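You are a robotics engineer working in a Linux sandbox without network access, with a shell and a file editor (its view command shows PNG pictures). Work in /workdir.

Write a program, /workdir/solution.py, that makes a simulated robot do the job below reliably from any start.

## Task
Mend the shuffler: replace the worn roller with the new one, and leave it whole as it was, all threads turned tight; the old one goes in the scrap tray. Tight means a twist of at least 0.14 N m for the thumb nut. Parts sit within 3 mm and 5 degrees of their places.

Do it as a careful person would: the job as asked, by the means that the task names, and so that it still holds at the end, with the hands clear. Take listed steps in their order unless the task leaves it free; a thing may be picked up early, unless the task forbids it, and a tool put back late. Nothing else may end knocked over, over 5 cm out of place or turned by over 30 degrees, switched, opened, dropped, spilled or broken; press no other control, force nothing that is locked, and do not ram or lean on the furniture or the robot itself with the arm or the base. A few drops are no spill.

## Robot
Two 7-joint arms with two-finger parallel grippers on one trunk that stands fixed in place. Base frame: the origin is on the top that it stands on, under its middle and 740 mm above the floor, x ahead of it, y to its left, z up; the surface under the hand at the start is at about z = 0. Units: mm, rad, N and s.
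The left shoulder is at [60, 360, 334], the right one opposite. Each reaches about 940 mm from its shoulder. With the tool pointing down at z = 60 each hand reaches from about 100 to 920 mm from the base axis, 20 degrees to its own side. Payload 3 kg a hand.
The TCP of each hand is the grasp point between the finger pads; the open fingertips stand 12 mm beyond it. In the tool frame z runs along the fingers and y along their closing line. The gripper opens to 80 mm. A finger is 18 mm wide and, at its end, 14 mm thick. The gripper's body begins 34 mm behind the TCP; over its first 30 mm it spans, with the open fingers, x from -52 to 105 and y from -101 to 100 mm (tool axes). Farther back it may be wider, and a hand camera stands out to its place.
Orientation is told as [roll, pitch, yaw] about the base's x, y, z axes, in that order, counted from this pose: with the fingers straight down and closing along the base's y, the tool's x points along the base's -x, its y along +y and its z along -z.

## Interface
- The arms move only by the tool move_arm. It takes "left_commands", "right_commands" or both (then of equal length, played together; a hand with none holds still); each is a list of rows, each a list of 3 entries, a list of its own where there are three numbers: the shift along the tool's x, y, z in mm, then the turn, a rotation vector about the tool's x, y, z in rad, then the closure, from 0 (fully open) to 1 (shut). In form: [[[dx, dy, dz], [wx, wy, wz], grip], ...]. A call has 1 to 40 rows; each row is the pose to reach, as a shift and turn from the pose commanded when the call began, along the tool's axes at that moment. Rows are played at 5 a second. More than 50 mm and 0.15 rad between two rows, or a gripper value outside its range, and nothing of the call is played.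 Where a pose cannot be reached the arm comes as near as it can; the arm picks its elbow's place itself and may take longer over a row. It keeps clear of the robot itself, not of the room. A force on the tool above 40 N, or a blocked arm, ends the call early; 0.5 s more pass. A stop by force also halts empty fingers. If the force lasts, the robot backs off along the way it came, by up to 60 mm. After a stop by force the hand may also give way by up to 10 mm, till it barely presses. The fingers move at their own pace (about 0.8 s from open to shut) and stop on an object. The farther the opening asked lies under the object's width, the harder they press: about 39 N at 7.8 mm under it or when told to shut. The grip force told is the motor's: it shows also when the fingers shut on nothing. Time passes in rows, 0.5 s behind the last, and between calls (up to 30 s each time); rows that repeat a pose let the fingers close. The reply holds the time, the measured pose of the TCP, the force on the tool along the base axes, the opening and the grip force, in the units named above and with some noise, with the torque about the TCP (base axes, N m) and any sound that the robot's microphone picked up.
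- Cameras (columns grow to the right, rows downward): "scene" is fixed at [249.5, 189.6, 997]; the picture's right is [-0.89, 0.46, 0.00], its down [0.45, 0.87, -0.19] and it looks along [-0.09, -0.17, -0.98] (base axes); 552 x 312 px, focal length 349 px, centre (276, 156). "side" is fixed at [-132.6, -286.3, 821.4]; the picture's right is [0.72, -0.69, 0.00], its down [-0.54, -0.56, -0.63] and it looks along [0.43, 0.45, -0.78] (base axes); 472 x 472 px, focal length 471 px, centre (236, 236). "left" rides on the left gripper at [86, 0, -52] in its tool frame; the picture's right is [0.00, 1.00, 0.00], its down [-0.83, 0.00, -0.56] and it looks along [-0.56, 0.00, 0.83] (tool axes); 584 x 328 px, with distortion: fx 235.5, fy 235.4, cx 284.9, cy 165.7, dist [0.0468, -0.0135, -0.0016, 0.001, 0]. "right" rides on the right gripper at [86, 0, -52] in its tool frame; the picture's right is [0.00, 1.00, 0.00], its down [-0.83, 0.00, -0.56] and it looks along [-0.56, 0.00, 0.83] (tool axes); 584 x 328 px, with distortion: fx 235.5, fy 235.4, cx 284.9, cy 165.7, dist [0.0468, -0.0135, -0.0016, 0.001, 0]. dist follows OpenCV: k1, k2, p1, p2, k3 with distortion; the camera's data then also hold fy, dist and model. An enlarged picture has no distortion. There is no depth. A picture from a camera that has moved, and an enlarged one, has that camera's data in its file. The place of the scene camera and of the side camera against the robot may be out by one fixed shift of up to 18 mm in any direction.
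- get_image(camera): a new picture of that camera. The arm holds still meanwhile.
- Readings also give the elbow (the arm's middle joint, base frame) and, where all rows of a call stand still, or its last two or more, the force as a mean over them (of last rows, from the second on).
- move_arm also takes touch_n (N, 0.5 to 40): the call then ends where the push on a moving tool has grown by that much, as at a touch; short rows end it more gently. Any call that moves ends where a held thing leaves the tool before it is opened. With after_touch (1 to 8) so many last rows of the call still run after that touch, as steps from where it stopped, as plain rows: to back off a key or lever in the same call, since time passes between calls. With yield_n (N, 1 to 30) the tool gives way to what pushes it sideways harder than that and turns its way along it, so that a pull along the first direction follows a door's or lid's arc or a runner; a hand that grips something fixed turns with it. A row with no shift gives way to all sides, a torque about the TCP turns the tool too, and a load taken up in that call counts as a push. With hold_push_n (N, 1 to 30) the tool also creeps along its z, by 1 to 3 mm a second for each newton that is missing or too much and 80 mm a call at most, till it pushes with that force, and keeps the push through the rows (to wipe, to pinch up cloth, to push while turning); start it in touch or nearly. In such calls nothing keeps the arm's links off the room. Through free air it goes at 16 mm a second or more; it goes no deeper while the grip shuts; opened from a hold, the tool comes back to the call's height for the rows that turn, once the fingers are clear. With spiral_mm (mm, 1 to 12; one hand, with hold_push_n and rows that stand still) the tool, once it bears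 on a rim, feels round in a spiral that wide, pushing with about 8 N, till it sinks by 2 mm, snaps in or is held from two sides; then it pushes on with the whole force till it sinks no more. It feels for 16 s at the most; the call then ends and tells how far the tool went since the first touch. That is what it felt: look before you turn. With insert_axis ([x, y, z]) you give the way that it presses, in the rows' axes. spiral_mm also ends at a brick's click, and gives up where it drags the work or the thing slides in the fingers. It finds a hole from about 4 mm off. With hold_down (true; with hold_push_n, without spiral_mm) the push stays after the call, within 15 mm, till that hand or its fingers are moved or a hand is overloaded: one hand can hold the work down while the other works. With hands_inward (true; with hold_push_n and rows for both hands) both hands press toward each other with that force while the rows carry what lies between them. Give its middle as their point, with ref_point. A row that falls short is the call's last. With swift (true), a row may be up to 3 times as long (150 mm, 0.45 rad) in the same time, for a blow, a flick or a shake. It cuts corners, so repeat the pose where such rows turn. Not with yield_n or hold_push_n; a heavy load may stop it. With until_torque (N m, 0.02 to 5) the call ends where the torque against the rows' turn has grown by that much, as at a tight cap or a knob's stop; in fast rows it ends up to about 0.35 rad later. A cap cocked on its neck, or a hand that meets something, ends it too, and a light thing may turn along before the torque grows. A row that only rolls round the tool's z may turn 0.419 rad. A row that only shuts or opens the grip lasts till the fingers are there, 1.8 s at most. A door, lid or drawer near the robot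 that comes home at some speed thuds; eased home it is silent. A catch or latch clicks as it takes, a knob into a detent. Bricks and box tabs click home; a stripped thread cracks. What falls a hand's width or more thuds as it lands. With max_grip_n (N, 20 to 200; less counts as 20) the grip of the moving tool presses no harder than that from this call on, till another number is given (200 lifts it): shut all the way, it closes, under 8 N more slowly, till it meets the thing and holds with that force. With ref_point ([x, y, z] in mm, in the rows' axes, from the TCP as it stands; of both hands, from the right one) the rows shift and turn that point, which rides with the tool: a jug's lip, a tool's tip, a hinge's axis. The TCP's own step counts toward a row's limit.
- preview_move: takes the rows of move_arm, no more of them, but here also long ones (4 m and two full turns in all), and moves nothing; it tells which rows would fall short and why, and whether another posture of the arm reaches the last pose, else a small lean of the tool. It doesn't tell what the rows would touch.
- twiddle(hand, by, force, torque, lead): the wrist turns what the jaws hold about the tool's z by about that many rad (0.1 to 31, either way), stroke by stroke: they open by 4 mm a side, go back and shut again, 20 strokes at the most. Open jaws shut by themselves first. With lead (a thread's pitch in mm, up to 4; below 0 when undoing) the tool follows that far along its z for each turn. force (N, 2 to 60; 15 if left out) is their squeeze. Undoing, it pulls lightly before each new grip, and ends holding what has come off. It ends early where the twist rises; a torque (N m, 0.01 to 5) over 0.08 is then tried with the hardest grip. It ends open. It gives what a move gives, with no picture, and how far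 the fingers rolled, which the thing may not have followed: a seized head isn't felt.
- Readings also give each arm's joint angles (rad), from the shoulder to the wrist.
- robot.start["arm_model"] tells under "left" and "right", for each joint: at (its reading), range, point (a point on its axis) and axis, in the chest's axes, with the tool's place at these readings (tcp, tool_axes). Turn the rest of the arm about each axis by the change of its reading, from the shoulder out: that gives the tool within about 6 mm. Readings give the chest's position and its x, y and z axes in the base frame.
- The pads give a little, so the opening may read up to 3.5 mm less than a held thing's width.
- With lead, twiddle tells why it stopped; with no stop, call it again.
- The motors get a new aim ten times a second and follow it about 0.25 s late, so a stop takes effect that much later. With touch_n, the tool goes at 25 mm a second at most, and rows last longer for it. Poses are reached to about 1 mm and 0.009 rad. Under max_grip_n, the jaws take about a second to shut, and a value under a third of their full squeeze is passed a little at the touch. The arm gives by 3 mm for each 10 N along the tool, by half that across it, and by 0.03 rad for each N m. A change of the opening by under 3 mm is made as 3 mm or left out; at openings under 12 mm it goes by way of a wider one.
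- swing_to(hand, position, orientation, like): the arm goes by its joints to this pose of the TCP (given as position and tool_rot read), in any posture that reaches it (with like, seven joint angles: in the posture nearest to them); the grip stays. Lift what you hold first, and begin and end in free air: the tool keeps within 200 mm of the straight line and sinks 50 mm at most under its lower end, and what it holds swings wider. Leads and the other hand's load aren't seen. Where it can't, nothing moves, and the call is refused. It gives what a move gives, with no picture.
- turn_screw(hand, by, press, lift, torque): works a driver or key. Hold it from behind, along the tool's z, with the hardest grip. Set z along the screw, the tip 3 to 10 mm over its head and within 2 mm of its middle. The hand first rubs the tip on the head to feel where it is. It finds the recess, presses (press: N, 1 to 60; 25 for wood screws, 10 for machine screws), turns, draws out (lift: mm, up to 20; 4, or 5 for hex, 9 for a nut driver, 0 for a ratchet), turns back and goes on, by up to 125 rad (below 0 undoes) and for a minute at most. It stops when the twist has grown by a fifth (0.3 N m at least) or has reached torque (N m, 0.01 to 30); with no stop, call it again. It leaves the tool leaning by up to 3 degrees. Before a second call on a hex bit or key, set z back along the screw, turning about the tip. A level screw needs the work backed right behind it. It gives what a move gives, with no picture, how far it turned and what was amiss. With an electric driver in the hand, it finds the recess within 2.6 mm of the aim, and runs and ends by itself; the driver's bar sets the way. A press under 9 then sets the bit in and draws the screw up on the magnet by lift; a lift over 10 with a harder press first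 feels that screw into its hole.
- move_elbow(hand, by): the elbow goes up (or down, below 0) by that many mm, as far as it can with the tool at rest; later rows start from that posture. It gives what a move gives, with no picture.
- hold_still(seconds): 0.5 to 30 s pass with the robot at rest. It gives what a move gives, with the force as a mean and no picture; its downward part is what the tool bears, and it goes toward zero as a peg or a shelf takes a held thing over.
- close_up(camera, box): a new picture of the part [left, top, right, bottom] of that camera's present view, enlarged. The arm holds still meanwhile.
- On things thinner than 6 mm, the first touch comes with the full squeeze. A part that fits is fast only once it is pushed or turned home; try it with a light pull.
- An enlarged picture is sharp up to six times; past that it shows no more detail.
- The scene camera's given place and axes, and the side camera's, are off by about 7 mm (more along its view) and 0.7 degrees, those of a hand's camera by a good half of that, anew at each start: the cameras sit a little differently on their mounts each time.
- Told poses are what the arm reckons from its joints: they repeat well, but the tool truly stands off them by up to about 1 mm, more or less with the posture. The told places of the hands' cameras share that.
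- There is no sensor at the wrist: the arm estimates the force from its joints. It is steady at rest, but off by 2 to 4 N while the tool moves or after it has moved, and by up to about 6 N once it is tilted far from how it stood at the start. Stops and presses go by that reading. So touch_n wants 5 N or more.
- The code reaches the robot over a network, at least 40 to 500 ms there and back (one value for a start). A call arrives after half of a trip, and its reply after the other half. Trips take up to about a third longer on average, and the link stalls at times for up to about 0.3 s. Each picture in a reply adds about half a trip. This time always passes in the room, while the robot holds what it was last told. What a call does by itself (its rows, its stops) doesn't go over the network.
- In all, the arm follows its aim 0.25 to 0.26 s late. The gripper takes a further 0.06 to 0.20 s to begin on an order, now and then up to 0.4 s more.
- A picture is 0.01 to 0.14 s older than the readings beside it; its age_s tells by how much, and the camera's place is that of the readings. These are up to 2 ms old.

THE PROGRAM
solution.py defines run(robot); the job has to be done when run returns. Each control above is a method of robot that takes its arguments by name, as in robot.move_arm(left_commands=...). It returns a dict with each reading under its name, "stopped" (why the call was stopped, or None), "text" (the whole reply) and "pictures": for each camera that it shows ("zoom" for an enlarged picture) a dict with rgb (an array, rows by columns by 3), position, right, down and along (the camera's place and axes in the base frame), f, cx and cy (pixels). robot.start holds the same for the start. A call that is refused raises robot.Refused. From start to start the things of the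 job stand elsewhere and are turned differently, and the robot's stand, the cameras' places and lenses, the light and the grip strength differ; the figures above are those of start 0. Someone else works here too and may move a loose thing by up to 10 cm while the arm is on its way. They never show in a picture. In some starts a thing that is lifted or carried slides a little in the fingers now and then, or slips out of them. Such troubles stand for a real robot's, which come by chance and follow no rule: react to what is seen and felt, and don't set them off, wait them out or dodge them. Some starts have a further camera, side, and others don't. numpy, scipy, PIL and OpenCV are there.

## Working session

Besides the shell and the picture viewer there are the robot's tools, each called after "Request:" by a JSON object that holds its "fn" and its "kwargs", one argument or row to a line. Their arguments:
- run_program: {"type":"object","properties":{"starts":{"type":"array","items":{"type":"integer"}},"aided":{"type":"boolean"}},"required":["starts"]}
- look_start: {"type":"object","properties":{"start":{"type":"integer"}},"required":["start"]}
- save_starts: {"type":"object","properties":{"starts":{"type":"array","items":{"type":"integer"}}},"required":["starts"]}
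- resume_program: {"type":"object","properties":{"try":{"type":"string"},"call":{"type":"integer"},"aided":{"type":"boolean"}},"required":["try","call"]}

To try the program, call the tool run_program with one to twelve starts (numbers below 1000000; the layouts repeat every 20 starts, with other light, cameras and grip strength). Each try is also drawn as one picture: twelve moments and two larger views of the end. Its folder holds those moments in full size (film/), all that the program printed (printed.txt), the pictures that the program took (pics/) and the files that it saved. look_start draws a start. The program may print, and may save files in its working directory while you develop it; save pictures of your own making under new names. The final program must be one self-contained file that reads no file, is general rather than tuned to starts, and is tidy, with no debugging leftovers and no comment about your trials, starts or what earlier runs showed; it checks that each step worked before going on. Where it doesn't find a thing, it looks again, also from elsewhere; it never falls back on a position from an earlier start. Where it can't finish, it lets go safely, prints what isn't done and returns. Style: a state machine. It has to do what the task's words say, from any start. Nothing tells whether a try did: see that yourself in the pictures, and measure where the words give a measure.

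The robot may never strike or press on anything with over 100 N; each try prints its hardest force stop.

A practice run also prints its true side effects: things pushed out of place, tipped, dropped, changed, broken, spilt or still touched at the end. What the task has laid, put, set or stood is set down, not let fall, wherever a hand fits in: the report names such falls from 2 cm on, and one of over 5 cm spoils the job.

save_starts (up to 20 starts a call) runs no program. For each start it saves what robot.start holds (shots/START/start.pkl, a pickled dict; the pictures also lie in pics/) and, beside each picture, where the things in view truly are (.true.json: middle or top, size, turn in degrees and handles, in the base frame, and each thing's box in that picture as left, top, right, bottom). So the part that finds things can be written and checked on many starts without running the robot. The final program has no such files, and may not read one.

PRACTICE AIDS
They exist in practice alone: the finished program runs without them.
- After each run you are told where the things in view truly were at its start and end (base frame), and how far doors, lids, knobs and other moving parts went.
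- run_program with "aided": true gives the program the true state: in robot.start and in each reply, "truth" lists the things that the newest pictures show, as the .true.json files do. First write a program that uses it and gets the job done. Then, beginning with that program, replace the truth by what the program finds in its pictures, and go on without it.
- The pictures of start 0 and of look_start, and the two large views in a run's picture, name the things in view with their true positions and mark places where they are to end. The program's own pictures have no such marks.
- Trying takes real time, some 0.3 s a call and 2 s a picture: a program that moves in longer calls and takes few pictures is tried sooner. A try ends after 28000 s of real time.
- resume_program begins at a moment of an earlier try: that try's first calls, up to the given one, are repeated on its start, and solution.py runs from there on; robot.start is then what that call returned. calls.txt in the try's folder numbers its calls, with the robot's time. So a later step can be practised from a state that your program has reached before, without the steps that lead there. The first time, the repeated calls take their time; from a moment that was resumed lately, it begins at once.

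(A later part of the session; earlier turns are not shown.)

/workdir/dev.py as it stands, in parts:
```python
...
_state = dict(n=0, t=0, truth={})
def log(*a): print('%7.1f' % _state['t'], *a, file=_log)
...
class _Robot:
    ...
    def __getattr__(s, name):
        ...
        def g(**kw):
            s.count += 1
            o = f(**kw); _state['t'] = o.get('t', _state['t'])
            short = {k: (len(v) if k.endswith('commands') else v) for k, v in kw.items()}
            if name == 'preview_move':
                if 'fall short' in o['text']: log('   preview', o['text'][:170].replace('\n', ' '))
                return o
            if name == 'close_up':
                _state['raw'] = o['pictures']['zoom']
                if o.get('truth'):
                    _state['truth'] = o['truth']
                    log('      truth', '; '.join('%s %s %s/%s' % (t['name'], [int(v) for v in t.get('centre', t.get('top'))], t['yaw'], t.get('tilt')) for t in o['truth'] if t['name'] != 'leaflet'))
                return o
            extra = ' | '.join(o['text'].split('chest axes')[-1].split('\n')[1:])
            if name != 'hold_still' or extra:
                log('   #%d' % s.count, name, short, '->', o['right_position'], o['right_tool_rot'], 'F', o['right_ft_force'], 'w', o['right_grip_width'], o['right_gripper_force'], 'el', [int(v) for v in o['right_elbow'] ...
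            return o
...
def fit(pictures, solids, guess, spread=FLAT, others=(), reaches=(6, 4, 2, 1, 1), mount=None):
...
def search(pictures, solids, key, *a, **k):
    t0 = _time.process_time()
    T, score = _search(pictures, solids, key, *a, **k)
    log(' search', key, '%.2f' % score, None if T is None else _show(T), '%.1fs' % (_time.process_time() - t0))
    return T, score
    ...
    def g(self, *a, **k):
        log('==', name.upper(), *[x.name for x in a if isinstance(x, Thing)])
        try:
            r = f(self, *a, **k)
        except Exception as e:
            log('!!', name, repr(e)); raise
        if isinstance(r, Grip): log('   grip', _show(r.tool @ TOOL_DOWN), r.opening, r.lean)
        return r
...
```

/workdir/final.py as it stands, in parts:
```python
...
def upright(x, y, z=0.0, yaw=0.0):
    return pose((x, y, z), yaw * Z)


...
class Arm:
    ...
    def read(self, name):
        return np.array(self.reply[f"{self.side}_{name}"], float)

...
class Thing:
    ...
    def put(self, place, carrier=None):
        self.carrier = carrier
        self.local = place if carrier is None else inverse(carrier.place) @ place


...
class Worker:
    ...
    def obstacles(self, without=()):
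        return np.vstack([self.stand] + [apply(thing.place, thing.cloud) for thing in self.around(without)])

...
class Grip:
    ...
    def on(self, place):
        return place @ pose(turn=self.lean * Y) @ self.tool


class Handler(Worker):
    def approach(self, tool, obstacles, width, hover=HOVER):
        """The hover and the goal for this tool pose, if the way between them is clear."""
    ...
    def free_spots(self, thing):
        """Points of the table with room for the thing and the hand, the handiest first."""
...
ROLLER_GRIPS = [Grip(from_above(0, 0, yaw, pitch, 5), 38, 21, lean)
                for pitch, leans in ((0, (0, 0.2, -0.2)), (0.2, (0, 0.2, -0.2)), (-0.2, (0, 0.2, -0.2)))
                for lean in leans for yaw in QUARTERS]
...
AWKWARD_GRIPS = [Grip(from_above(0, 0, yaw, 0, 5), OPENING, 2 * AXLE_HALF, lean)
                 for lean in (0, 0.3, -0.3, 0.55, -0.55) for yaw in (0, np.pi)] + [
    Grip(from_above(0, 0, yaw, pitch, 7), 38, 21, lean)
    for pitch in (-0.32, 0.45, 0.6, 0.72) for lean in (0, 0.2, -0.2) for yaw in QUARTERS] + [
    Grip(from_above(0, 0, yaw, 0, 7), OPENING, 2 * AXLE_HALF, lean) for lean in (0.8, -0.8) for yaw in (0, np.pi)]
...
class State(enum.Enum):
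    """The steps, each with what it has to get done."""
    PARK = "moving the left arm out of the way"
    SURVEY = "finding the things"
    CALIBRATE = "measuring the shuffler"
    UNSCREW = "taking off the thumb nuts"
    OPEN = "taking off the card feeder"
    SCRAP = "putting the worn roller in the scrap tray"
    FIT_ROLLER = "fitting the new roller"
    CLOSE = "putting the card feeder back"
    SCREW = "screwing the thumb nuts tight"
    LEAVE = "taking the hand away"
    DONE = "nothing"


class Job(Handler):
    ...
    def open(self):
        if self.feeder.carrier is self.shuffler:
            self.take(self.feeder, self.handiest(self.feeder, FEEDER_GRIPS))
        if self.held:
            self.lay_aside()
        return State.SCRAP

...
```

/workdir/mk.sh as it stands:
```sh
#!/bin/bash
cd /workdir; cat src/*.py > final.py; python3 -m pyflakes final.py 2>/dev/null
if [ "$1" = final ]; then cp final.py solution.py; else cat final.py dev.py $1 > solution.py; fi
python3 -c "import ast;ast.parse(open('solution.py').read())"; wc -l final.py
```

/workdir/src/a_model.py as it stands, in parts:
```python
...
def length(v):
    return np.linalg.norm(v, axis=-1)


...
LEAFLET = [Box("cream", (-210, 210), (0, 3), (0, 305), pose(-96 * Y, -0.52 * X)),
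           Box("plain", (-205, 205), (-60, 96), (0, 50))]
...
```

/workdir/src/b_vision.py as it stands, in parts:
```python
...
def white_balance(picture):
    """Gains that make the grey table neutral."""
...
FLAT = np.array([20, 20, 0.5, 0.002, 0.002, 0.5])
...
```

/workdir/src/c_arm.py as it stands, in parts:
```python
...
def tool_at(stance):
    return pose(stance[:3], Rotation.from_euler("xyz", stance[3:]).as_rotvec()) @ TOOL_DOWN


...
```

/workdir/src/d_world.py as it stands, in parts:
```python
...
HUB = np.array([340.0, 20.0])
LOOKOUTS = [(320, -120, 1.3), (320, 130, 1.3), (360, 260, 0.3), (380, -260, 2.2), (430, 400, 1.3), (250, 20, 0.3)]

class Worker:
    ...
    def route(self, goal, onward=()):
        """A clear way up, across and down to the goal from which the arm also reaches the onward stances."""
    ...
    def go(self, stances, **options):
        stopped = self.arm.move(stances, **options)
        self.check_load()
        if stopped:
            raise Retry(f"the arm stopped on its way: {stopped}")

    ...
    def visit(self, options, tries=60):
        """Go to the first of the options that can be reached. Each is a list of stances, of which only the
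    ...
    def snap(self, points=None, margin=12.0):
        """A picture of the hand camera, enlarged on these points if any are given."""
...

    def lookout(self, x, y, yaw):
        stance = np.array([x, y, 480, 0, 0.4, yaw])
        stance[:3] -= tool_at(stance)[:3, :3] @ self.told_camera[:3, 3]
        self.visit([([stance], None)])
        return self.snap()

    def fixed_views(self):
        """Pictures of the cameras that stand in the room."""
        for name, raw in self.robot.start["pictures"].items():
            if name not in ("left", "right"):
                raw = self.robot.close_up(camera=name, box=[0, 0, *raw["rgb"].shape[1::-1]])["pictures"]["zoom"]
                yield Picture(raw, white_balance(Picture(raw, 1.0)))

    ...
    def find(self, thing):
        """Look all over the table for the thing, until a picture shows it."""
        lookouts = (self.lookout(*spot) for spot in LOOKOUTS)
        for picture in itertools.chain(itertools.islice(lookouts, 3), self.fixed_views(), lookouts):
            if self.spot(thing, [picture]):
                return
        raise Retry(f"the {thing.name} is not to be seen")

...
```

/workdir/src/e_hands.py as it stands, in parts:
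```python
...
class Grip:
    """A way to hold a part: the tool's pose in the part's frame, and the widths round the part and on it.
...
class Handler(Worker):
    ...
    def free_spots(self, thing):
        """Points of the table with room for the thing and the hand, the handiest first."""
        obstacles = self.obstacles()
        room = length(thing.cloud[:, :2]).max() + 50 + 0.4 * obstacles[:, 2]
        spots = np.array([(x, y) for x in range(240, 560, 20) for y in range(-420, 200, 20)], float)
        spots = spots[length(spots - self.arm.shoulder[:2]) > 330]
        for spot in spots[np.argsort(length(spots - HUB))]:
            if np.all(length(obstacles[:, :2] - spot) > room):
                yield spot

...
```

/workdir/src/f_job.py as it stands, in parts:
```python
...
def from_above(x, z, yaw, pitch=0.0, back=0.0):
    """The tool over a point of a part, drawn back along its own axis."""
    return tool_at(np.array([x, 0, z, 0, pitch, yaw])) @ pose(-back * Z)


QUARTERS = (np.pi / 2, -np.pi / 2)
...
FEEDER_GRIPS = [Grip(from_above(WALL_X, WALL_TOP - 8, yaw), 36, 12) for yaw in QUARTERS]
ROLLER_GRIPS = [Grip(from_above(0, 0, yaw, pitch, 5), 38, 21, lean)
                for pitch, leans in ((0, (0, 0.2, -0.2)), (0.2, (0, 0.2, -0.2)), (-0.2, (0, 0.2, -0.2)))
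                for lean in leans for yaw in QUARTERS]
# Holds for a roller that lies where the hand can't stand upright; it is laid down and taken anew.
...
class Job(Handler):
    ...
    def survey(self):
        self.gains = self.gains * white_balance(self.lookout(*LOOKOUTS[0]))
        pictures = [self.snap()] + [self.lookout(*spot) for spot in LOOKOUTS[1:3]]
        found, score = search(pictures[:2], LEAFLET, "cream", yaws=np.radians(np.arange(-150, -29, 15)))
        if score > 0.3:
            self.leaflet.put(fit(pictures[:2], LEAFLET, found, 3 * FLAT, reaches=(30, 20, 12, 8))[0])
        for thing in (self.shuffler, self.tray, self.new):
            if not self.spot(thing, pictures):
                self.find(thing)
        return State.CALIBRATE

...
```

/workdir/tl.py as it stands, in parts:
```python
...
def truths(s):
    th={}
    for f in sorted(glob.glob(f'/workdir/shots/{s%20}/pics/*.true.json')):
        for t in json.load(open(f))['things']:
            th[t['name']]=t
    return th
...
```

```bash
cd /workdir && cat > tl2.py <<'EOF'
import pickle,time,glob,json
exec(open('/workdir/final.py').read())
np.set_printoptions(precision=2,suppress=True,linewidth=200)
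def truths(s):
    th={}
    for f in sorted(glob.glob(f'/workdir/shots/{s%20}/pics/*.true.json')):
        for t in json.load(open(f))['things']: th[t['name']]=t
    return th
def tpose(t,z=0):
    c=t.get('centre',t.get('top')); return upright(c[0],c[1],z,np.radians(t['yaw']))
def job(s):
    class R: start=pickle.load(open(f'/workdir/shots/{s}/start.pkl','rb'))
    j=Job(R); th=truths(s)
    j.shuffler.put(tpose(th['card feeder'])); j.new.put(tpose(th['new roller'],19)); j.tray.put(tpose(th['scrap tray'])); j.leaflet.put(tpose(th['leaflet']))
    return j
EOF
python3 - <<'EOF'
from tl2 import *
for s in range(20):
    j=job(s)
    sp=[]
    for th in (*j.nuts,j.feeder):
        p=next(j.free_spots(th),None); sp.append(p); th.put(upright(*p))
    st=next(j.free_spots(j.new),None)
    ob=j.obstacles([j.new]); r=''.join(str(int(j.approach(g.on(j.new.place),ob,g.opening) is not None)) for g in ROLLER_GRIPS+AWKWARD_GRIPS)
    print('%2d'%s,r[:18],r[18:28],r[28:52],r[52:],*[p.astype(int) for p in sp],st)
EOF
```

```text
 0 000000000001000010 0000110000 000010000001000000000000 0000 [360 -60] [ 400 -140] [ 400 -300] [ 540. -380.]
 1 111111101011000010 0101010000 000000101010000000000000 0000 [340  20] [380 -60] [ 420 -200] [ 400. -360.]
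 2 000011000011000011 1000110000 000011000001000001010000 0000 [240 100] [500 -80] [ 460 -340] [ 460. -180.]
 3 000011000010000001 0000000000 000001000010000010000000 0000 [360 -20] [420  40] [ 440 -200] [ 400. -360.]
 4 000000000000000001 0000000000 000001000000000000000000 0000 [ 440 -100] [ 420 -200] [ 540 -300] [ 400. -380.]
 5 111111011101101110 0101000000 000010010101010101010000 0000 [380   0] [ 400 -280] [ 440 -420] None
 6 000011000010000001 0000010000 000001000000100000000000 0000 [ 340 -180] [ 380 -260] [ 500 -360] None
 7 001100001100001000 0100000000 001000000100000100000000 0000 [ 380 -180] [ 440 -240] [ 400 -380] None
 8 111111111110111101 1111001000 111101111110111110100000 1000 [340 -80] [ 440 -100] [ 380 -240] [ 540. -220.]
 9 111111111111111111 0101010001 110111111011111010110000 0000 [240  60] [280 140] [ 500 -340] None
10 111111111111111111 0100010001 111111011101010101010000 0000 [ 380 -120] [ 420 -200] [ 400 -360] None
11 111111111111111111 0101010001 111111111110111100010000 0000 [440 -80] [400 160] [ 460 -340] None
12 111111111101111110 0101000000 111110011101011000000000 0000 [ 440 -140] [ 500 -200] [ 400 -340] [ 540. -420.]
13 111111111111111011 1111110001 001001101010100010000000 0000 [400 -60] [ 380 -160] [ 400 -360] None
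14 000000000000000000 1010000000 000000000000000000000000 0000 [440 -60] [ 440 -160] [ 480 -300] None
15 010101001100010101 0000001000 010101101000101010100000 1000 [ 440 -140] [ 500 -200] [ 400 -340] [ 540. -420.]
16 000000000000000000 0101000000 000100101010101010100000 0000 [440 -40] [ 440 -140] [ 400 -300] [540. -80.]
17 000011010011100010 0000110001 000000000000000000000000 0000 [ 340 -120] [ 360 -220] [ 400 -400] None
18 000000101000010100 0000000000 010100101000101000100000 0000 [ 380 -180] [ 440 -240] [ 400 -380] None
19 000011100011010011 0000010001 010011100011101001000000 0000 [ 420 -160] [ 380 -240] [ 500 -340] None
```

```bash
cd /workdir && python3 - <<'EOF'
s=open('src/e_hands.py').read()
s=s.replace('''room = length(thing.cloud[:, :2]).max() + 50 + 0.4 * obstacles[:, 2]''','''room = length(thing.cloud[:, :2]).max() + 35 + 0.35 * obstacles[:, 2]''')
s=s.replace('''for x in range(240, 560, 20) for y in range(-420, 200, 20)''','''for x in range(240, 620, 20) for y in range(-420, 140, 20)''')
s=s.replace("self.arm.shoulder[:2]) > 330]","self.arm.shoulder[:2]) > 315]")
open('src/e_hands.py','w').write(s)
s=open('src/f_job.py').read()
s=s.replace('''ROLLER_GRIPS = [Grip(from_above(0, 0, yaw, pitch, 5), 38, 21, lean)
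                for pitch, leans in ((0, (0, 0.2, -0.2)), (0.2, (0, 0.2, -0.2)), (-0.2, (0, 0.2, -0.2)))
                for lean in leans for yaw in QUARTERS]''','''LEANS = ((0, 5, 38), (0.2, 5, 38), (-0.2, 5, 38), (0.36, 7, 33), (-0.36, 7, 33))
ROLLER_GRIPS = [Grip(from_above(0, 0, yaw, pitch, back), opening, 21, lean)
                for pitch in (0, 0.2, -0.2) for lean, back, opening in LEANS for yaw in QUARTERS]''')
open('src/f_job.py','w').write(s)
EOF
./mk.sh; python3 - <<'EOF'
from tl2 import *
for s in range(20):
    j=job(s)
    sp=[]
    for th in (*j.nuts,j.feeder):
        p=next(j.free_spots(th),None); sp.append(p); th.put(upright(*p))
    st=next(j.free_spots(j.new),None)
    ob=j.obstacles([j.new]); r=''.join(str(int(j.approach(g.on(j.new.place),ob,g.opening) is not None)) for g in ROLLER_GRIPS+AWKWARD_GRIPS)
    print('%2d'%s,r[:10],r[10:20],r[20:30],'|',r[30:40],r[40:64],r[64:],*[p.astype(int) for p in sp],st)
EOF
```

```text
1279 final.py
 0 0000000000 0000010000 0000100000 | 0000110000 000010000001000000000000 0000 [380 -40] [300 -60] [ 360 -260] [ 500. -320.]
 1 1111110000 1010110000 0000100000 | 0101010000 000000101010000000000000 0000 [340  20] [380 -40] [ 380 -180] [ 520. -160.]
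 2 0000110000 0000110000 0000110000 | 1000110000 000011000001000001010000 0000 [240  40] [260 120] [ 460 -320] [ 440. -160.]
 3 0000110000 0000100000 0000010000 | 0000000000 000001000010000010000000 0000 [360   0] [400  60] [ 440 -180] [ 380. -300.]
 4 0000000000 0000000000 0000010000 | 0000000000 000001000000000000000000 0000 [400  20] [420 -60] [ 480 -200] [ 380. -300.]
 5 1111110000 0111010000 1011100000 | 0101000000 000010010101010101010000 0000 [360   0] [400 -60] [ 380 -340] [ 520. -360.]
 6 0000110000 0000100000 0000010000 | 0000010000 000001000000100000000000 0000 [320 -80] [240 -80] [ 380 -280] [ 520. -300.]
 7 0011000000 0011000000 0010000000 | 0100000000 001000000100000100000000 0000 [360 -60] [ 360 -140] [ 400 -280] [ 540. -300.]
 8 1111110000 1111100000 1111010000 | 1111001000 111101111110111110100000 1000 [340 -60] [ 400 -100] [ 360 -240] [ 480. -140.]
 9 1111110000 1111110000 1111110000 | 0101010001 111111111111111110110000 0000 [260  60] [ 460 -140] [ 480 -280] [ 380. -400.]
10 1111110000 1111110000 1111110000 | 0100010001 111111011101010101010000 0000 [400 -80] [ 360 -140] [ 420 -320] [ 560. -360.]
11 1111110000 1111110000 1111110000 | 0101010001 111111111110111100010000 0000 [440 -40] [440 120] [ 460 -320] [ 600. -360.]
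12 1111110000 1111010000 1111100000 | 0101000000 111110011101011000000000 0000 [360   0] [280 -20] [ 480 -220] [ 380. -320.]
13 1111110000 1111110000 1110110000 | 1111110001 001001101010100010000000 0000 [360 -60] [420 -20] [ 400 -340] [ 400. -140.]
14 0000000000 0000000000 0000000000 | 1010000000 000000000000000000000000 0000 [400 -60] [240 -20] [ 500 -160] [ 400. -280.]
15 0101010000 0011000000 0101010000 | 0000001000 010101101000101010100000 1000 [ 420 -100] [ 420 -180] [ 400 -320] [ 500. -220.]
16 0000000000 0000000000 0000000000 | 0101000000 000100101010101010100000 0000 [300  20] [420 -40] [ 480 -160] [500.   0.]
17 0000110000 0100110000 1000100000 | 0000110001 000000000000000000000000 0000 [400 -80] [ 320 -100] [ 380 -340] [ 360. -180.]
18 0000000000 1010000000 0101000000 | 0000000000 010100101000101000100000 0000 [400  40] [ 400 -140] [ 380 -280] [ 520. -280.]
19 0000110000 1000110000 0100110000 | 0000010001 010011100011101001000000 0000 [ 420 -120] [ 360 -160] [ 420 -280] [ 560. -300.]
```

Request:
{"fn": "run_program", "kwargs": {
  "starts": [0,9,12],
  "aided": true
}}

```text
start 0: the program ran to its end; ended at 105 s after 115 calls; force stops 0; side effects: none; picture: runs/012_start0/film.png
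truly, at the start (base frame, mm): card shuffler middle [313.0, 132.0, 46.0], turned -84.0 degrees; card feeder middle [308.0, 178.0, 90.0], turned -84.0 degrees; feed roller middle [305.0, 203.0, 69.0], turned -84.0 degrees; new roller middle [296.0, 302.0, 19.0], turned -112.0 degrees; thumb nut middle [250.0, 172.0, 91.0], turned -84.0 degrees; thumb nut middle [365.0, 185.0, 91.0], turned -84.0 degrees; worn roller middle [310.0, 153.0, 69.0], turned -84.0 degrees; scrap tray top [205.0, -150.0, 4.0], turned -90.0 degrees; leaflet middle [560.0, 22.0, 133.0], turned -90.0 degrees; roller rest middle [296.0, 302.0, 11.0], turned -112.0 degrees
truly, at the end (base frame, mm): card shuffler middle [313.0, 132.0, 46.0], turned -84.0 degrees; card feeder middle [308.0, 178.0, 90.0], turned -84.0 degrees; feed roller middle [305.0, 203.0, 69.0], turned -84.0 degrees; new roller middle [296.0, 302.0, 19.0], turned -112.0 degrees; thumb nut middle [250.0, 172.0, 91.0], turned -84.0 degrees; thumb nut middle [365.0, 185.0, 91.0], turned -84.0 degrees; worn roller middle [310.0, 153.0, 69.0], turned -84.0 degrees; scrap tray top [205.0, -150.0, 4.0], turned -90.0 degrees; roller rest middle [296.0, 302.0, 11.0], turned -112.0 degrees; leaflet middle [560.0, 22.0, 133.0], turned -90.0 degrees
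While finding the things: there is no clear way there.
While finding the things: there is no clear way there.
While finding the things: there is no clear way there.
While finding the things: there is no clear way there.
While finding the things: there is no clear way there.
While finding the things: there is no clear way there.
While finding the things: there is no clear way there.
While finding the things: there is no clear way there.
Not done: finding the things; measuring the shuffler; taking off the thumb nuts; taking off the card feeder; putting the worn roller in the scrap tray; fitting the new roller; putting the card feeder back; screwing the thumb nuts tight.

start 9: the program ran to its end; ended at 83 s after 115 calls; force stops 0; side effects: none; picture: runs/012_start9/film.png
truly, at the start (base frame, mm): card shuffler middle [388.0, 4.0, 46.0], turned -121.0 degrees; card feeder middle [412.0, 44.0, 90.0], turned -121.0 degrees; feed roller middle [425.0, 65.0, 69.0], turned -121.0 degrees; new roller middle [312.0, 256.0, 19.0], turned -83.0 degrees; thumb nut middle [363.0, 75.0, 91.0], turned -121.0 degrees; thumb nut middle [462.0, 14.0, 91.0], turned -121.0 degrees; worn roller middle [399.0, 23.0, 69.0], turned -121.0 degrees; scrap tray top [305.0, -250.0, 4.0], turned -90.0 degrees; leaflet middle [638.0, 34.0, 133.0], turned -96.0 degrees; roller rest middle [312.0, 257.0, 11.0], turned -83.0 degrees
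truly, at the end (base frame, mm): card shuffler middle [388.0, 4.0, 46.0], turned -121.0 degrees; card feeder middle [412.0, 44.0, 90.0], turned -121.0 degrees; feed roller middle [425.0, 65.0, 69.0], turned -121.0 degrees; new roller middle [312.0, 256.0, 19.0], turned -83.0 degrees; thumb nut middle [363.0, 75.0, 91.0], turned -121.0 degrees; thumb nut middle [462.0, 14.0, 91.0], turned -121.0 degrees; worn roller middle [399.0, 23.0, 69.0], turned -121.0 degrees; scrap tray top [305.0, -250.0, 4.0], turned -90.0 degrees; roller rest middle [312.0, 257.0, 11.0], turned -83.0 degrees
While finding the things: there is no clear way there.
While finding the things: there is no clear way there.
While finding the things: there is no clear way there.
While finding the things: there is no clear way there.
While finding the things: there is no clear way there.
While finding the things: there is no clear way there.
While finding the things: there is no clear way there.
While finding the things: there is no clear way there.
Not done: finding the things; measuring the shuffler; taking off the thumb nuts; taking off the card feeder; putting the worn roller in the scrap tray; fitting the new roller; putting the card feeder back; screwing the thumb nuts tight.

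start 12: the program ran to its end; ended at 110 s after 115 calls; force stops 0; side effects: none; picture: runs/012_start12/film.png
truly, at the start (base frame, mm): card shuffler middle [220.0, 149.0, 46.0], turned -18.0 degrees; card feeder middle [176.0, 163.0, 90.0], turned -18.0 degrees; feed roller middle [152.0, 171.0, 69.0], turned -18.0 degrees; new roller middle [344.0, 323.0, 19.0], turned -85.0 degrees; thumb nut middle [157.0, 108.0, 91.0], turned -18.0 degrees; thumb nut middle [193.0, 219.0, 91.0], turned -18.0 degrees; worn roller middle [199.0, 156.0, 69.0], turned -18.0 degrees; scrap tray top [305.0, -150.0, 4.0], turned -90.0 degrees; leaflet middle [558.0, 179.0, 133.0], turned -100.0 degrees; roller rest middle [344.0, 324.0, 11.0], turned -85.0 degrees
truly, at the end (base frame, mm): card shuffler middle [220.0, 149.0, 46.0], turned -18.0 degrees; card feeder middle [176.0, 163.0, 90.0], turned -18.0 degrees; feed roller middle [152.0, 171.0, 69.0], turned -18.0 degrees; new roller middle [344.0, 323.0, 19.0], turned -85.0 degrees; thumb nut middle [157.0, 108.0, 91.0], turned -18.0 degrees; thumb nut middle [193.0, 219.0, 91.0], turned -18.0 degrees; worn roller middle [199.0, 156.0, 69.0], turned -18.0 degrees; scrap tray top [305.0, -150.0, 4.0], turned -90.0 degrees; leaflet middle [558.0, 179.0, 133.0], turned -100.0 degrees; roller rest middle [344.0, 324.0, 11.0], turned -85.0 degrees
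While finding the things: there is no clear way there.
While finding the things: there is no clear way there.
While finding the things: there is no clear way there.
While finding the things: there is no clear way there.
While finding the things: there is no clear way there.
While finding the things: there is no clear way there.
While finding the things: there is no clear way there.
While finding the things: there is no clear way there.
Not done: finding the things; measuring the shuffler; taking off the thumb nuts; taking off the card feeder; putting the worn roller in the scrap tray; fitting the new roller; putting the card feeder back; screwing the thumb nuts tight.
```

```bash
cd /workdir && head -24 runs/012_start0/log.txt | cut -c1-300; head -14 runs/012_start9/log.txt | cut -c1-300; cat ex7.py | head -30
```

```text
    0.0 == PARK
    5.3    #1 move_arm {'left_commands': 23} -> [484.3, 32.7, 367.1] [0.0, 0.0, 0.0] F [-0.3, 0.6, 0.0] w 79.9 0.1 el [137, -291, 644]  
    6.5    #2 move_arm {'right_commands': 2} -> [484.3, 32.7, 399.7] [0.0, 0.0, 0.0] F [1.5, 0.7, 2.3] w 79.9 0.1 el [134, -294, 645]  
    6.5 == SURVEY
   10.7    #4 move_arm {'right_commands': 16} -> [336.7, -62.5, 399.5] [0.002, 0.396, 1.3] F [3.2, 0.5, 0.1] w 79.9 0.0 el [53, -347, 660]  
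   12.0       truth card shuffler [313, 132, 46] -84.0/0; card feeder [308, 178, 90] -84.0/0; feed roller [305, 203, 69] -84.0/9; new roller [296, 302, 19] -112.0/11; thumb nut [250, 172, 91] -84.0/0; thumb nut [365, 185, 91] -84.0/0; worn roller [310, 153, 69] -84.0/9; scrap tray [205, -150, 4] -90
   13.7       truth card shuffler [313, 132, 46] -84.0/0; card feeder [308, 178, 90] -84.0/0; feed roller [305, 203, 69] -84.0/9; new roller [296, 302, 19] -112.0/11; thumb nut [250, 172, 91] -84.0/0; thumb nut [365, 185, 91] -84.0/0; worn roller [310, 153, 69] -84.0/9; scrap tray [205, -150, 4] -90
   16.9    #10 move_arm {'right_commands': 9} -> [335.4, 186.9, 397.8] [0.002, 0.4, 1.298] F [3.8, -1.1, 3.2] w 79.9 0.1 el [174, -170, 572]  
   18.2       truth card shuffler [313, 132, 46] -84.0/0; card feeder [308, 178, 90] -84.0/0; feed roller [305, 203, 69] -84.0/9; new roller [296, 302, 19] -112.0/11; thumb nut [250, 172, 91] -84.0/0; thumb nut [365, 185, 91] -84.0/0; worn roller [310, 153, 69] -84.0/9; scrap tray [205, -150, 4] -90
   18.2    preview right hand would fall short: row 2, 3, 4 (row 2: the arm is stretched; short by 12.0 mm and 0.087 rad; no clear posture reaches the last pose from here; it does with the 
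   18.2    preview right hand would fall short: row 4 (row 4: the arm is stretched; short by 68.0 mm and 0.0 rad; no clear posture reaches the last pose from here; it does with the tool tur
   18.2    preview right hand would fall short: row 4 (row 4: the arm is stretched; short by 130.0 mm and 0.0 rad; no clear posture reaches the last pose from here; it does with the tool tu
   18.2    preview right hand would fall short: row 3, 4, 5, 6 (row 3: the arm is stretched; short by 39.0 mm and 0.367 rad; no clear posture reaches the last pose from here; it does with t
   18.2 !! survey Retry('there is no clear way there')
   18.2 == SURVEY
   22.7    #18 move_arm {'right_commands': 9} -> [337.4, -62.2, 400.9] [0.0, 0.401, 1.3] F [2.4, 0.9, 2.1] w 79.9 0.0 el [54, -347, 660]  
   24.0       truth card shuffler [313, 132, 46] -84.0/0; card feeder [308, 178, 90] -84.0/0; feed roller [305, 203, 69] -84.0/9; new roller [296, 302, 19] -112.0/11; thumb nut [250, 172, 91] -84.0/0; thumb nut [365, 185, 91] -84.0/0; worn roller [310, 153, 69] -84.0/9; scrap tray [205, -150, 4] -90
   25.7       truth card shuffler [313, 132, 46] -84.0/0; card feeder [308, 178, 90] -84.0/0; feed roller [305, 203, 69] -84.0/9; new roller [296, 302, 19] -112.0/11; thumb nut [250, 172, 91] -84.0/0; thumb nut [365, 185, 91] -84.0/0; worn roller [310, 153, 69] -84.0/9; scrap tray [205, -150, 4] -90
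   29.0    #24 move_arm {'right_commands': 9} -> [335.5, 186.5, 398.2] [0.0, 0.401, 1.3] F [1.8, 1.1, 3.2] w 79.9 0.0 el [175, -169, 573]  
   30.3       truth card shuffler [313, 132, 46] -84.0/0; card feeder [308, 178, 90] -84.0/0; feed roller [305, 203, 69] -84.0/9; new roller [296, 302, 19] -112.0/11; thumb nut [250, 172, 91] -84.0/0; thumb nut [365, 185, 91] -84.0/0; worn roller [310, 153, 69] -84.0/9; scrap tray [205, -150, 4] -90
   30.3    preview right hand would fall short: row 2, 3, 4 (row 2: the arm is stretched; short by 11.0 mm and 0.087 rad; no clear posture reaches the last pose from here; it does with the 
   30.3    preview right hand would fall short: row 4 (row 4: the arm is stretched; short by 68.0 mm and 0.0 rad; no clear posture reaches the last pose from here; it does with the tool tur
   30.3    preview right hand would fall short: row 4 (row 4: the arm is stretched; short by 121.0 mm and 0.0 rad; no clear posture reaches the last pose from here; it does with the tool tu
   30.3    preview right hand would fall short: row 3, 4, 5, 6 (row 3: the arm is stretched; short by 38.0 mm and 0.367 rad; no clear posture reaches the last pose from here; it does with t
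    0.0 == PARK
    6.0    #1 move_arm {'left_commands': 26} -> [574.3, -248.9, 367.0] [0.0, 0.0, 0.0] F [-1.1, 1.6, 1.1] w 80.0 0.0 el [112, -346, 656]  
    7.0    #2 move_arm {'right_commands': 2} -> [574.0, -249.1, 400.3] [0.0, 0.0, 0.0] F [-1.9, 1.6, 0.7] w 80.0 0.0 el [106, -347, 656]  
    7.0 == SURVEY
   10.9    #4 move_arm {'right_commands': 16} -> [335.7, -62.7, 399.2] [-0.002, 0.398, 1.299] F [-1.7, -1.1, 1.1] w 80.0 0.0 el [38, -334, 659]  
   11.9       truth card shuffler [388, 4, 46] -121.0/0; card feeder [412, 44, 90] -121.0/0; feed roller [425, 65, 69] -121.0/9; new roller [312, 256, 19] -83.0/11; thumb nut [363, 75, 91] -121.0/0; thumb nut [462, 14, 91] -121.0/0; worn roller [399, 23, 69] -121.0/9; scrap tray [305, -250, 4] -90.0
   13.2       truth card shuffler [388, 4, 46] -121.0/0; card feeder [412, 44, 90] -121.0/0; feed roller [425, 65, 69] -121.0/9; new roller [312, 256, 19] -83.0/11; thumb nut [363, 75, 91] -121.0/0; thumb nut [462, 14, 91] -121.0/0; worn roller [399, 23, 69] -121.0/9; scrap tray [305, -250, 4] -90.0
   15.9    #10 move_arm {'right_commands': 9} -> [336.4, 187.5, 399.5] [0.005, 0.401, 1.3] F [-2.0, -0.1, 2.0] w 80.0 0.0 el [193, -173, 567]  
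   17.0       truth card shuffler [388, 4, 46] -121.0/0; card feeder [412, 44, 90] -121.0/0; feed roller [425, 65, 69] -121.0/9; new roller [312, 256, 19] -83.0/11; thumb nut [363, 75, 91] -121.0/0; thumb nut [462, 14, 91] -121.0/0; worn roller [399, 23, 69] -121.0/9; scrap tray [305, -250, 4] -90.0
   17.0    preview right hand would fall short: row 2, 3, 4 (row 2: the arm is stretched; short by 10.0 mm and 0.07 rad; no clear posture reaches the last pose from here; it does with the t
   17.0    preview right hand would fall short: row 4 (row 4: the arm is stretched; short by 65.0 mm and 0.0 rad; no clear posture reaches the last pose from here; it does with the tool tur
   17.0    preview right hand would fall short: row 4 (row 4: the arm is stretched; short by 119.0 mm and 0.0 rad; no clear posture reaches the last pose from here; it does with the tool tu
   17.0    preview right hand would fall short: row 3, 4, 5, 6 (row 3: the arm is stretched; short by 37.0 mm and 0.349 rad; no clear posture reaches the last pose from here; it does with t
   17.0 !! survey Retry('there is no clear way there')
def prev(A,poses):
    rows=[]
    for p,Rm,*w in poses:
        rows.append([list(A.R.T@(np.array(p)-A.p)),list(Rot.from_matrix(A.R.T@Rm).as_rotvec()),A.grip])
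    t=A.r.preview_move(**{A.h+'_commands':rows})['text']
    return t
def run(robot):
    L=Arm(robot,'left'); R=Arm(robot,'right')
    T={t['name']:t for t in robot.start['truth']}
    F=frame(T['card feeder']); ys=np.radians(T['card feeder']['yaw'])
    L.go(np.r_[L.p[:2],400]);L.go([420,560,400],down(0.5)); L.go([250,720,400],down(1.1))
    R.go(np.r_[R.p[:2],400]); R.go([430,-400,400],down(0.3))
    o=robot.get_image(camera='scene'); p=o['pictures']['scene']; p['truth']=o['truth']; save(p,'scene')
    o=robot.get_image(camera='right'); p=o['pictures']['right']; p['truth']=o['truth']; save(p,'s0')
    for k,(pp,yaw,pit) in enumerate([([330,-150,400],1.3,0.3),([330,100,400],1.3,0.3)]):
        R.go(pp,down(yaw,pit))
        o=robot.get_image(camera='right'); p=o['pictures']['right']; p['truth']=o['truth']; save(p,f's{k+1}')
    R.go([330,50,300],down(1.6))
    nr=T['new roller']; c=np.array(nr['centre'])+[0,0,6]
    for flip in (90,270):
        for roll in (-0.25,0,0.25):
            for pit in (-0.5,0,0.5):
                Rm=down(np.radians(nr['yaw']+flip),pit,roll)
                t=prev(R,[(c-Rm[:,2]*100,Rm),(c,Rm)])
                print('roller',nr['centre'],(nr['yaw']+flip),roll,pit,t[:150])
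    for sy in (-58,58):
        n=F(0,sy,103)
        for d in (1,-1):
            print('nut',n,d,prev(R,[(n+[0,0,100],down(1.6)),(n,down(1.6))]+[(n,down(1.6+d*0.3*k)) for k in range(1,10)])[:250])
    for k,yaw in enumerate([0.3,1.3,2.3,3.3]):
```

```bash
cd /workdir && python3 - <<'EOF'
s=open('src/d_world.py').read()
s=s.replace('''LOOKOUTS = [(320, -120, 1.3), (320, 130, 1.3), (360, 260, 0.3), (380, -260, 2.2), (430, 400, 1.3), (250, 20, 0.3)]''','''LOOKOUTS = np.array([(335, -60, 400, 0, 0.4, 1.3), (335, 180, 400, 0, 0.4, 1.3), (300, 280, 310, 0, 0, 1.7),
                     (240, 60, 380, 0, 0.2, 2.4), (500, 0, 400, 0, 0.2, 0.6), (440, -280, 400, 0, 0.4, 0.2)])''')
s=s.replace('''    def lookout(self, x, y, yaw):
        stance = np.array([x, y, 480, 0, 0.4, yaw])
        stance[:3] -= tool_at(stance)[:3, :3] @ self.told_camera[:3, 3]
        self.visit([([stance], None)])
        return self.snap()
''','''    def lookouts(self, stances=LOOKOUTS):
        """Wide pictures from those of the stances that can be reached."""
        for stance in stances:
            path = self.route(stance)
            if path:
                self.go(path)
                yield self.snap()
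''')
s=s.replace('''        lookouts = (self.lookout(*spot) for spot in LOOKOUTS)
        for picture in itertools.chain(itertools.islice(lookouts, 3), self.fixed_views(), lookouts):''','''        for picture in itertools.chain(self.lookouts(), self.fixed_views()):''')
open('src/d_world.py','w').write(s)
s=open('src/f_job.py').read()
s=s.replace('''        self.gains = self.gains * white_balance(self.lookout(*LOOKOUTS[0]))
        pictures = [self.snap()] + [self.lookout(*spot) for spot in LOOKOUTS[1:3]]
''','''        self.visit(([stance], None) for stance in LOOKOUTS)
        self.gains = self.gains * white_balance(self.snap())
        pictures = [self.snap(), *self.lookouts(LOOKOUTS[1:2])]
''')
s=s.replace("search(pictures[:2], LEAFLET","search(pictures, LEAFLET").replace("fit(pictures[:2], LEAFLET, found, 3 * FLAT, reaches=(30, 20, 12, 8))[0])\n","fit(pictures, LEAFLET, found, 3 * FLAT, reaches=(30, 20, 12, 8))[0])\n        pictures += self.lookouts(LOOKOUTS[2:3])\n")
s=s.replace("(0.36, 7, 33), (-0.36, 7, 33)","(0.31, 7, 33), (-0.31, 7, 33)")
open('src/f_job.py','w').write(s)
s=open('dev.py').read()
s=s.replace('''                    _state['truth'] = o['truth']
                    log('      truth', '; '.join('%s %s %s/%s' % (t['name'], [int(v) for v in t.get('centre', t.get('top'))], t['yaw'], t.get('tilt')) for t in o['truth'] if t['name'] != 'leaflet'))''','''                    now = ['%s %s %d/%s' % (t['name'], [int(v) for v in t.get('centre', t.get('top'))], t['yaw'], t.get('tilt')) for t in o['truth']]
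                    fresh = [t for t in now if t not in _state['truth']]
                    for t in fresh: _state['truth'][t] = 1
                    if fresh: log('      truth', '; '.join(fresh))''')
open('dev.py','w').write(s)
EOF
./mk.sh
```

```text
1283 final.py
```

Request:
{"fn": "run_program", "kwargs": {
  "starts": [0,9,12],
  "aided": true
}}

```text
start 0: the program ran to its end; ended at 1353 s after 796 calls; force stops 0; side effects: none; picture: runs/013_start0/film.png
truly, at the start (base frame, mm): card shuffler middle [313.0, 132.0, 46.0], turned -84.0 degrees; card feeder middle [308.0, 178.0, 90.0], turned -84.0 degrees; feed roller middle [305.0, 203.0, 69.0], turned -84.0 degrees; new roller middle [296.0, 302.0, 19.0], turned -112.0 degrees; thumb nut middle [250.0, 172.0, 91.0], turned -84.0 degrees; thumb nut middle [365.0, 185.0, 91.0], turned -84.0 degrees; worn roller middle [310.0, 153.0, 69.0], turned -84.0 degrees; scrap tray top [205.0, -150.0, 4.0], turned -90.0 degrees; leaflet middle [560.0, 22.0, 133.0], turned -90.0 degrees; roller rest middle [296.0, 302.0, 11.0], turned -112.0 degrees
truly, at the end (base frame, mm): card shuffler middle [312.0, 130.0, 46.0], turned -82.0 degrees; card feeder middle [306.0, 176.0, 90.0], turned -82.0 degrees; feed roller middle [302.0, 201.0, 69.0], turned -82.0 degrees; new roller middle [309.0, 152.0, 69.0], turned -82.0 degrees; thumb nut middle [248.0, 169.0, 91.0], turned -134.0 degrees; thumb nut middle [363.0, 184.0, 91.0], turned -123.0 degrees; worn roller middle [205.0, -151.0, 15.0], turned 165.0 degrees; scrap tray top [205.0, -150.0, 4.0], turned -90.0 degrees; roller rest middle [296.0, 303.0, 11.0], turned -111.0 degrees; leaflet middle [560.0, 22.0, 133.0],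 turned -90.0 degrees; scrap tray middle [205.0, -150.0, 13.0], turned -90.0 degrees
While measuring the shuffler: there is no clear way there.
While taking off the thumb nuts: the shuffler is not where it was.
While putting the worn roller in the scrap tray: the place for the worn roller has changed.
While putting the worn roller in the scrap tray: the place for the worn roller has changed.
While fitting the new roller: there is no clear way there.
The shuffler is mended.

start 9: the program ran to its end; ended at 633 s after 478 calls; force stops 0; side effects: none; picture: runs/013_start9/film.png
truly, at the start (base frame, mm): card shuffler middle [388.0, 4.0, 46.0], turned -121.0 degrees; card feeder middle [412.0, 44.0, 90.0], turned -121.0 degrees; feed roller middle [425.0, 65.0, 69.0], turned -121.0 degrees; new roller middle [312.0, 256.0, 19.0], turned -83.0 degrees; thumb nut middle [363.0, 75.0, 91.0], turned -121.0 degrees; thumb nut middle [462.0, 14.0, 91.0], turned -121.0 degrees; worn roller middle [399.0, 23.0, 69.0], turned -121.0 degrees; scrap tray top [305.0, -250.0, 4.0], turned -90.0 degrees; leaflet middle [638.0, 34.0, 133.0], turned -96.0 degrees; roller rest middle [312.0, 257.0, 11.0], turned -83.0 degrees
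truly, at the end (base frame, mm): card shuffler middle [386.0, 3.0, 46.0], turned -120.0 degrees; card feeder middle [499.0, -320.0, 15.0], turned -120.0 degrees; feed roller middle [422.0, 65.0, 69.0], turned -120.0 degrees; new roller middle [312.0, 256.0, 19.0], turned -83.0 degrees; thumb nut middle [261.0, 60.0, 12.0], turned -95.0 degrees; thumb nut middle [441.0, -200.0, 12.0], turned -45.0 degrees; worn roller middle [381.0, -400.0, 11.0], turned 150.0 degrees; scrap tray top [305.0, -250.0, 4.0], turned -90.0 degrees; scrap tray middle [305.0, -250.0, 13.0], turned -90.0 degrees
While measuring the shuffler: there is no clear way there.
While putting the worn roller in the scrap tray: the place for the worn roller has changed.
While putting the worn roller in the scrap tray: the place for the worn roller has changed.
While putting the worn roller in the scrap tray: the place for the worn roller has changed.
While putting the worn roller in the scrap tray: the place for the worn roller has changed.
While putting the worn roller in the scrap tray: the place for the worn roller has changed.
While putting the worn roller in the scrap tray: the place for the worn roller has changed.
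While putting the worn roller in the scrap tray: the place for the worn roller has changed.
While putting the worn roller in the scrap tray: the place for the worn roller has changed.
Not done: putting the worn roller in the scrap tray; fitting the new roller; putting the card feeder back; screwing the thumb nuts tight.

start 12: the program ran to its end; ended at 1297 s after 579 calls; force stops 0; side effects: none; picture: runs/013_start12/film.png
truly, at the start (base frame, mm): card shuffler middle [220.0, 149.0, 46.0], turned -18.0 degrees; card feeder middle [176.0, 163.0, 90.0], turned -18.0 degrees; feed roller middle [152.0, 171.0, 69.0], turned -18.0 degrees; new roller middle [344.0, 323.0, 19.0], turned -85.0 degrees; thumb nut middle [157.0, 108.0, 91.0], turned -18.0 degrees; thumb nut middle [193.0, 219.0, 91.0], turned -18.0 degrees; worn roller middle [199.0, 156.0, 69.0], turned -18.0 degrees; scrap tray top [305.0, -150.0, 4.0], turned -90.0 degrees; leaflet middle [558.0, 179.0, 133.0], turned -100.0 degrees; roller rest middle [344.0, 324.0, 11.0], turned -85.0 degrees
truly, at the end (base frame, mm): card shuffler middle [218.0, 148.0, 46.0], turned -16.0 degrees; card feeder middle [174.0, 161.0, 90.0], turned -17.0 degrees; feed roller middle [150.0, 168.0, 69.0], turned -16.0 degrees; new roller middle [197.0, 154.0, 69.0], turned 164.0 degrees; thumb nut middle [362.0, 1.0, 11.0], turned 165.0 degrees; thumb nut middle [239.0, -20.0, 12.0], turned 74.0 degrees; worn roller middle [304.0, -151.0, 15.0], turned -16.0 degrees; scrap tray top [305.0, -150.0, 4.0], turned -90.0 degrees; leaflet middle [558.0, 179.0, 133.0], turned -100.0 degrees; scrap tray middle [305.0, -150.0, 13.0], turned -90.0 degrees; roller rest middle [344.0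, 323.0, 11.0], turned -84.0 degrees
While taking off the thumb nuts: a thumb nut does not come off.
While putting the card feeder back: the card feeder is not where it was.
While screwing the thumb nuts tight: the thumb nut slipped out of the fingers.
While screwing the thumb nuts tight: the thumb nut could not be measured.
While screwing the thumb nuts tight: the thumb nut could not be measured.
While screwing the thumb nuts tight: the thumb nut could not be measured.
While screwing the thumb nuts tight: the thumb nut could not be measured.
While screwing the thumb nuts tight: the thumb nut could not be measured.
While screwing the thumb nuts tight: the thumb nut could not be measured.
While screwing the thumb nuts tight: the thumb nut could not be measured.
Not done: screwing the thumb nuts tight.
```

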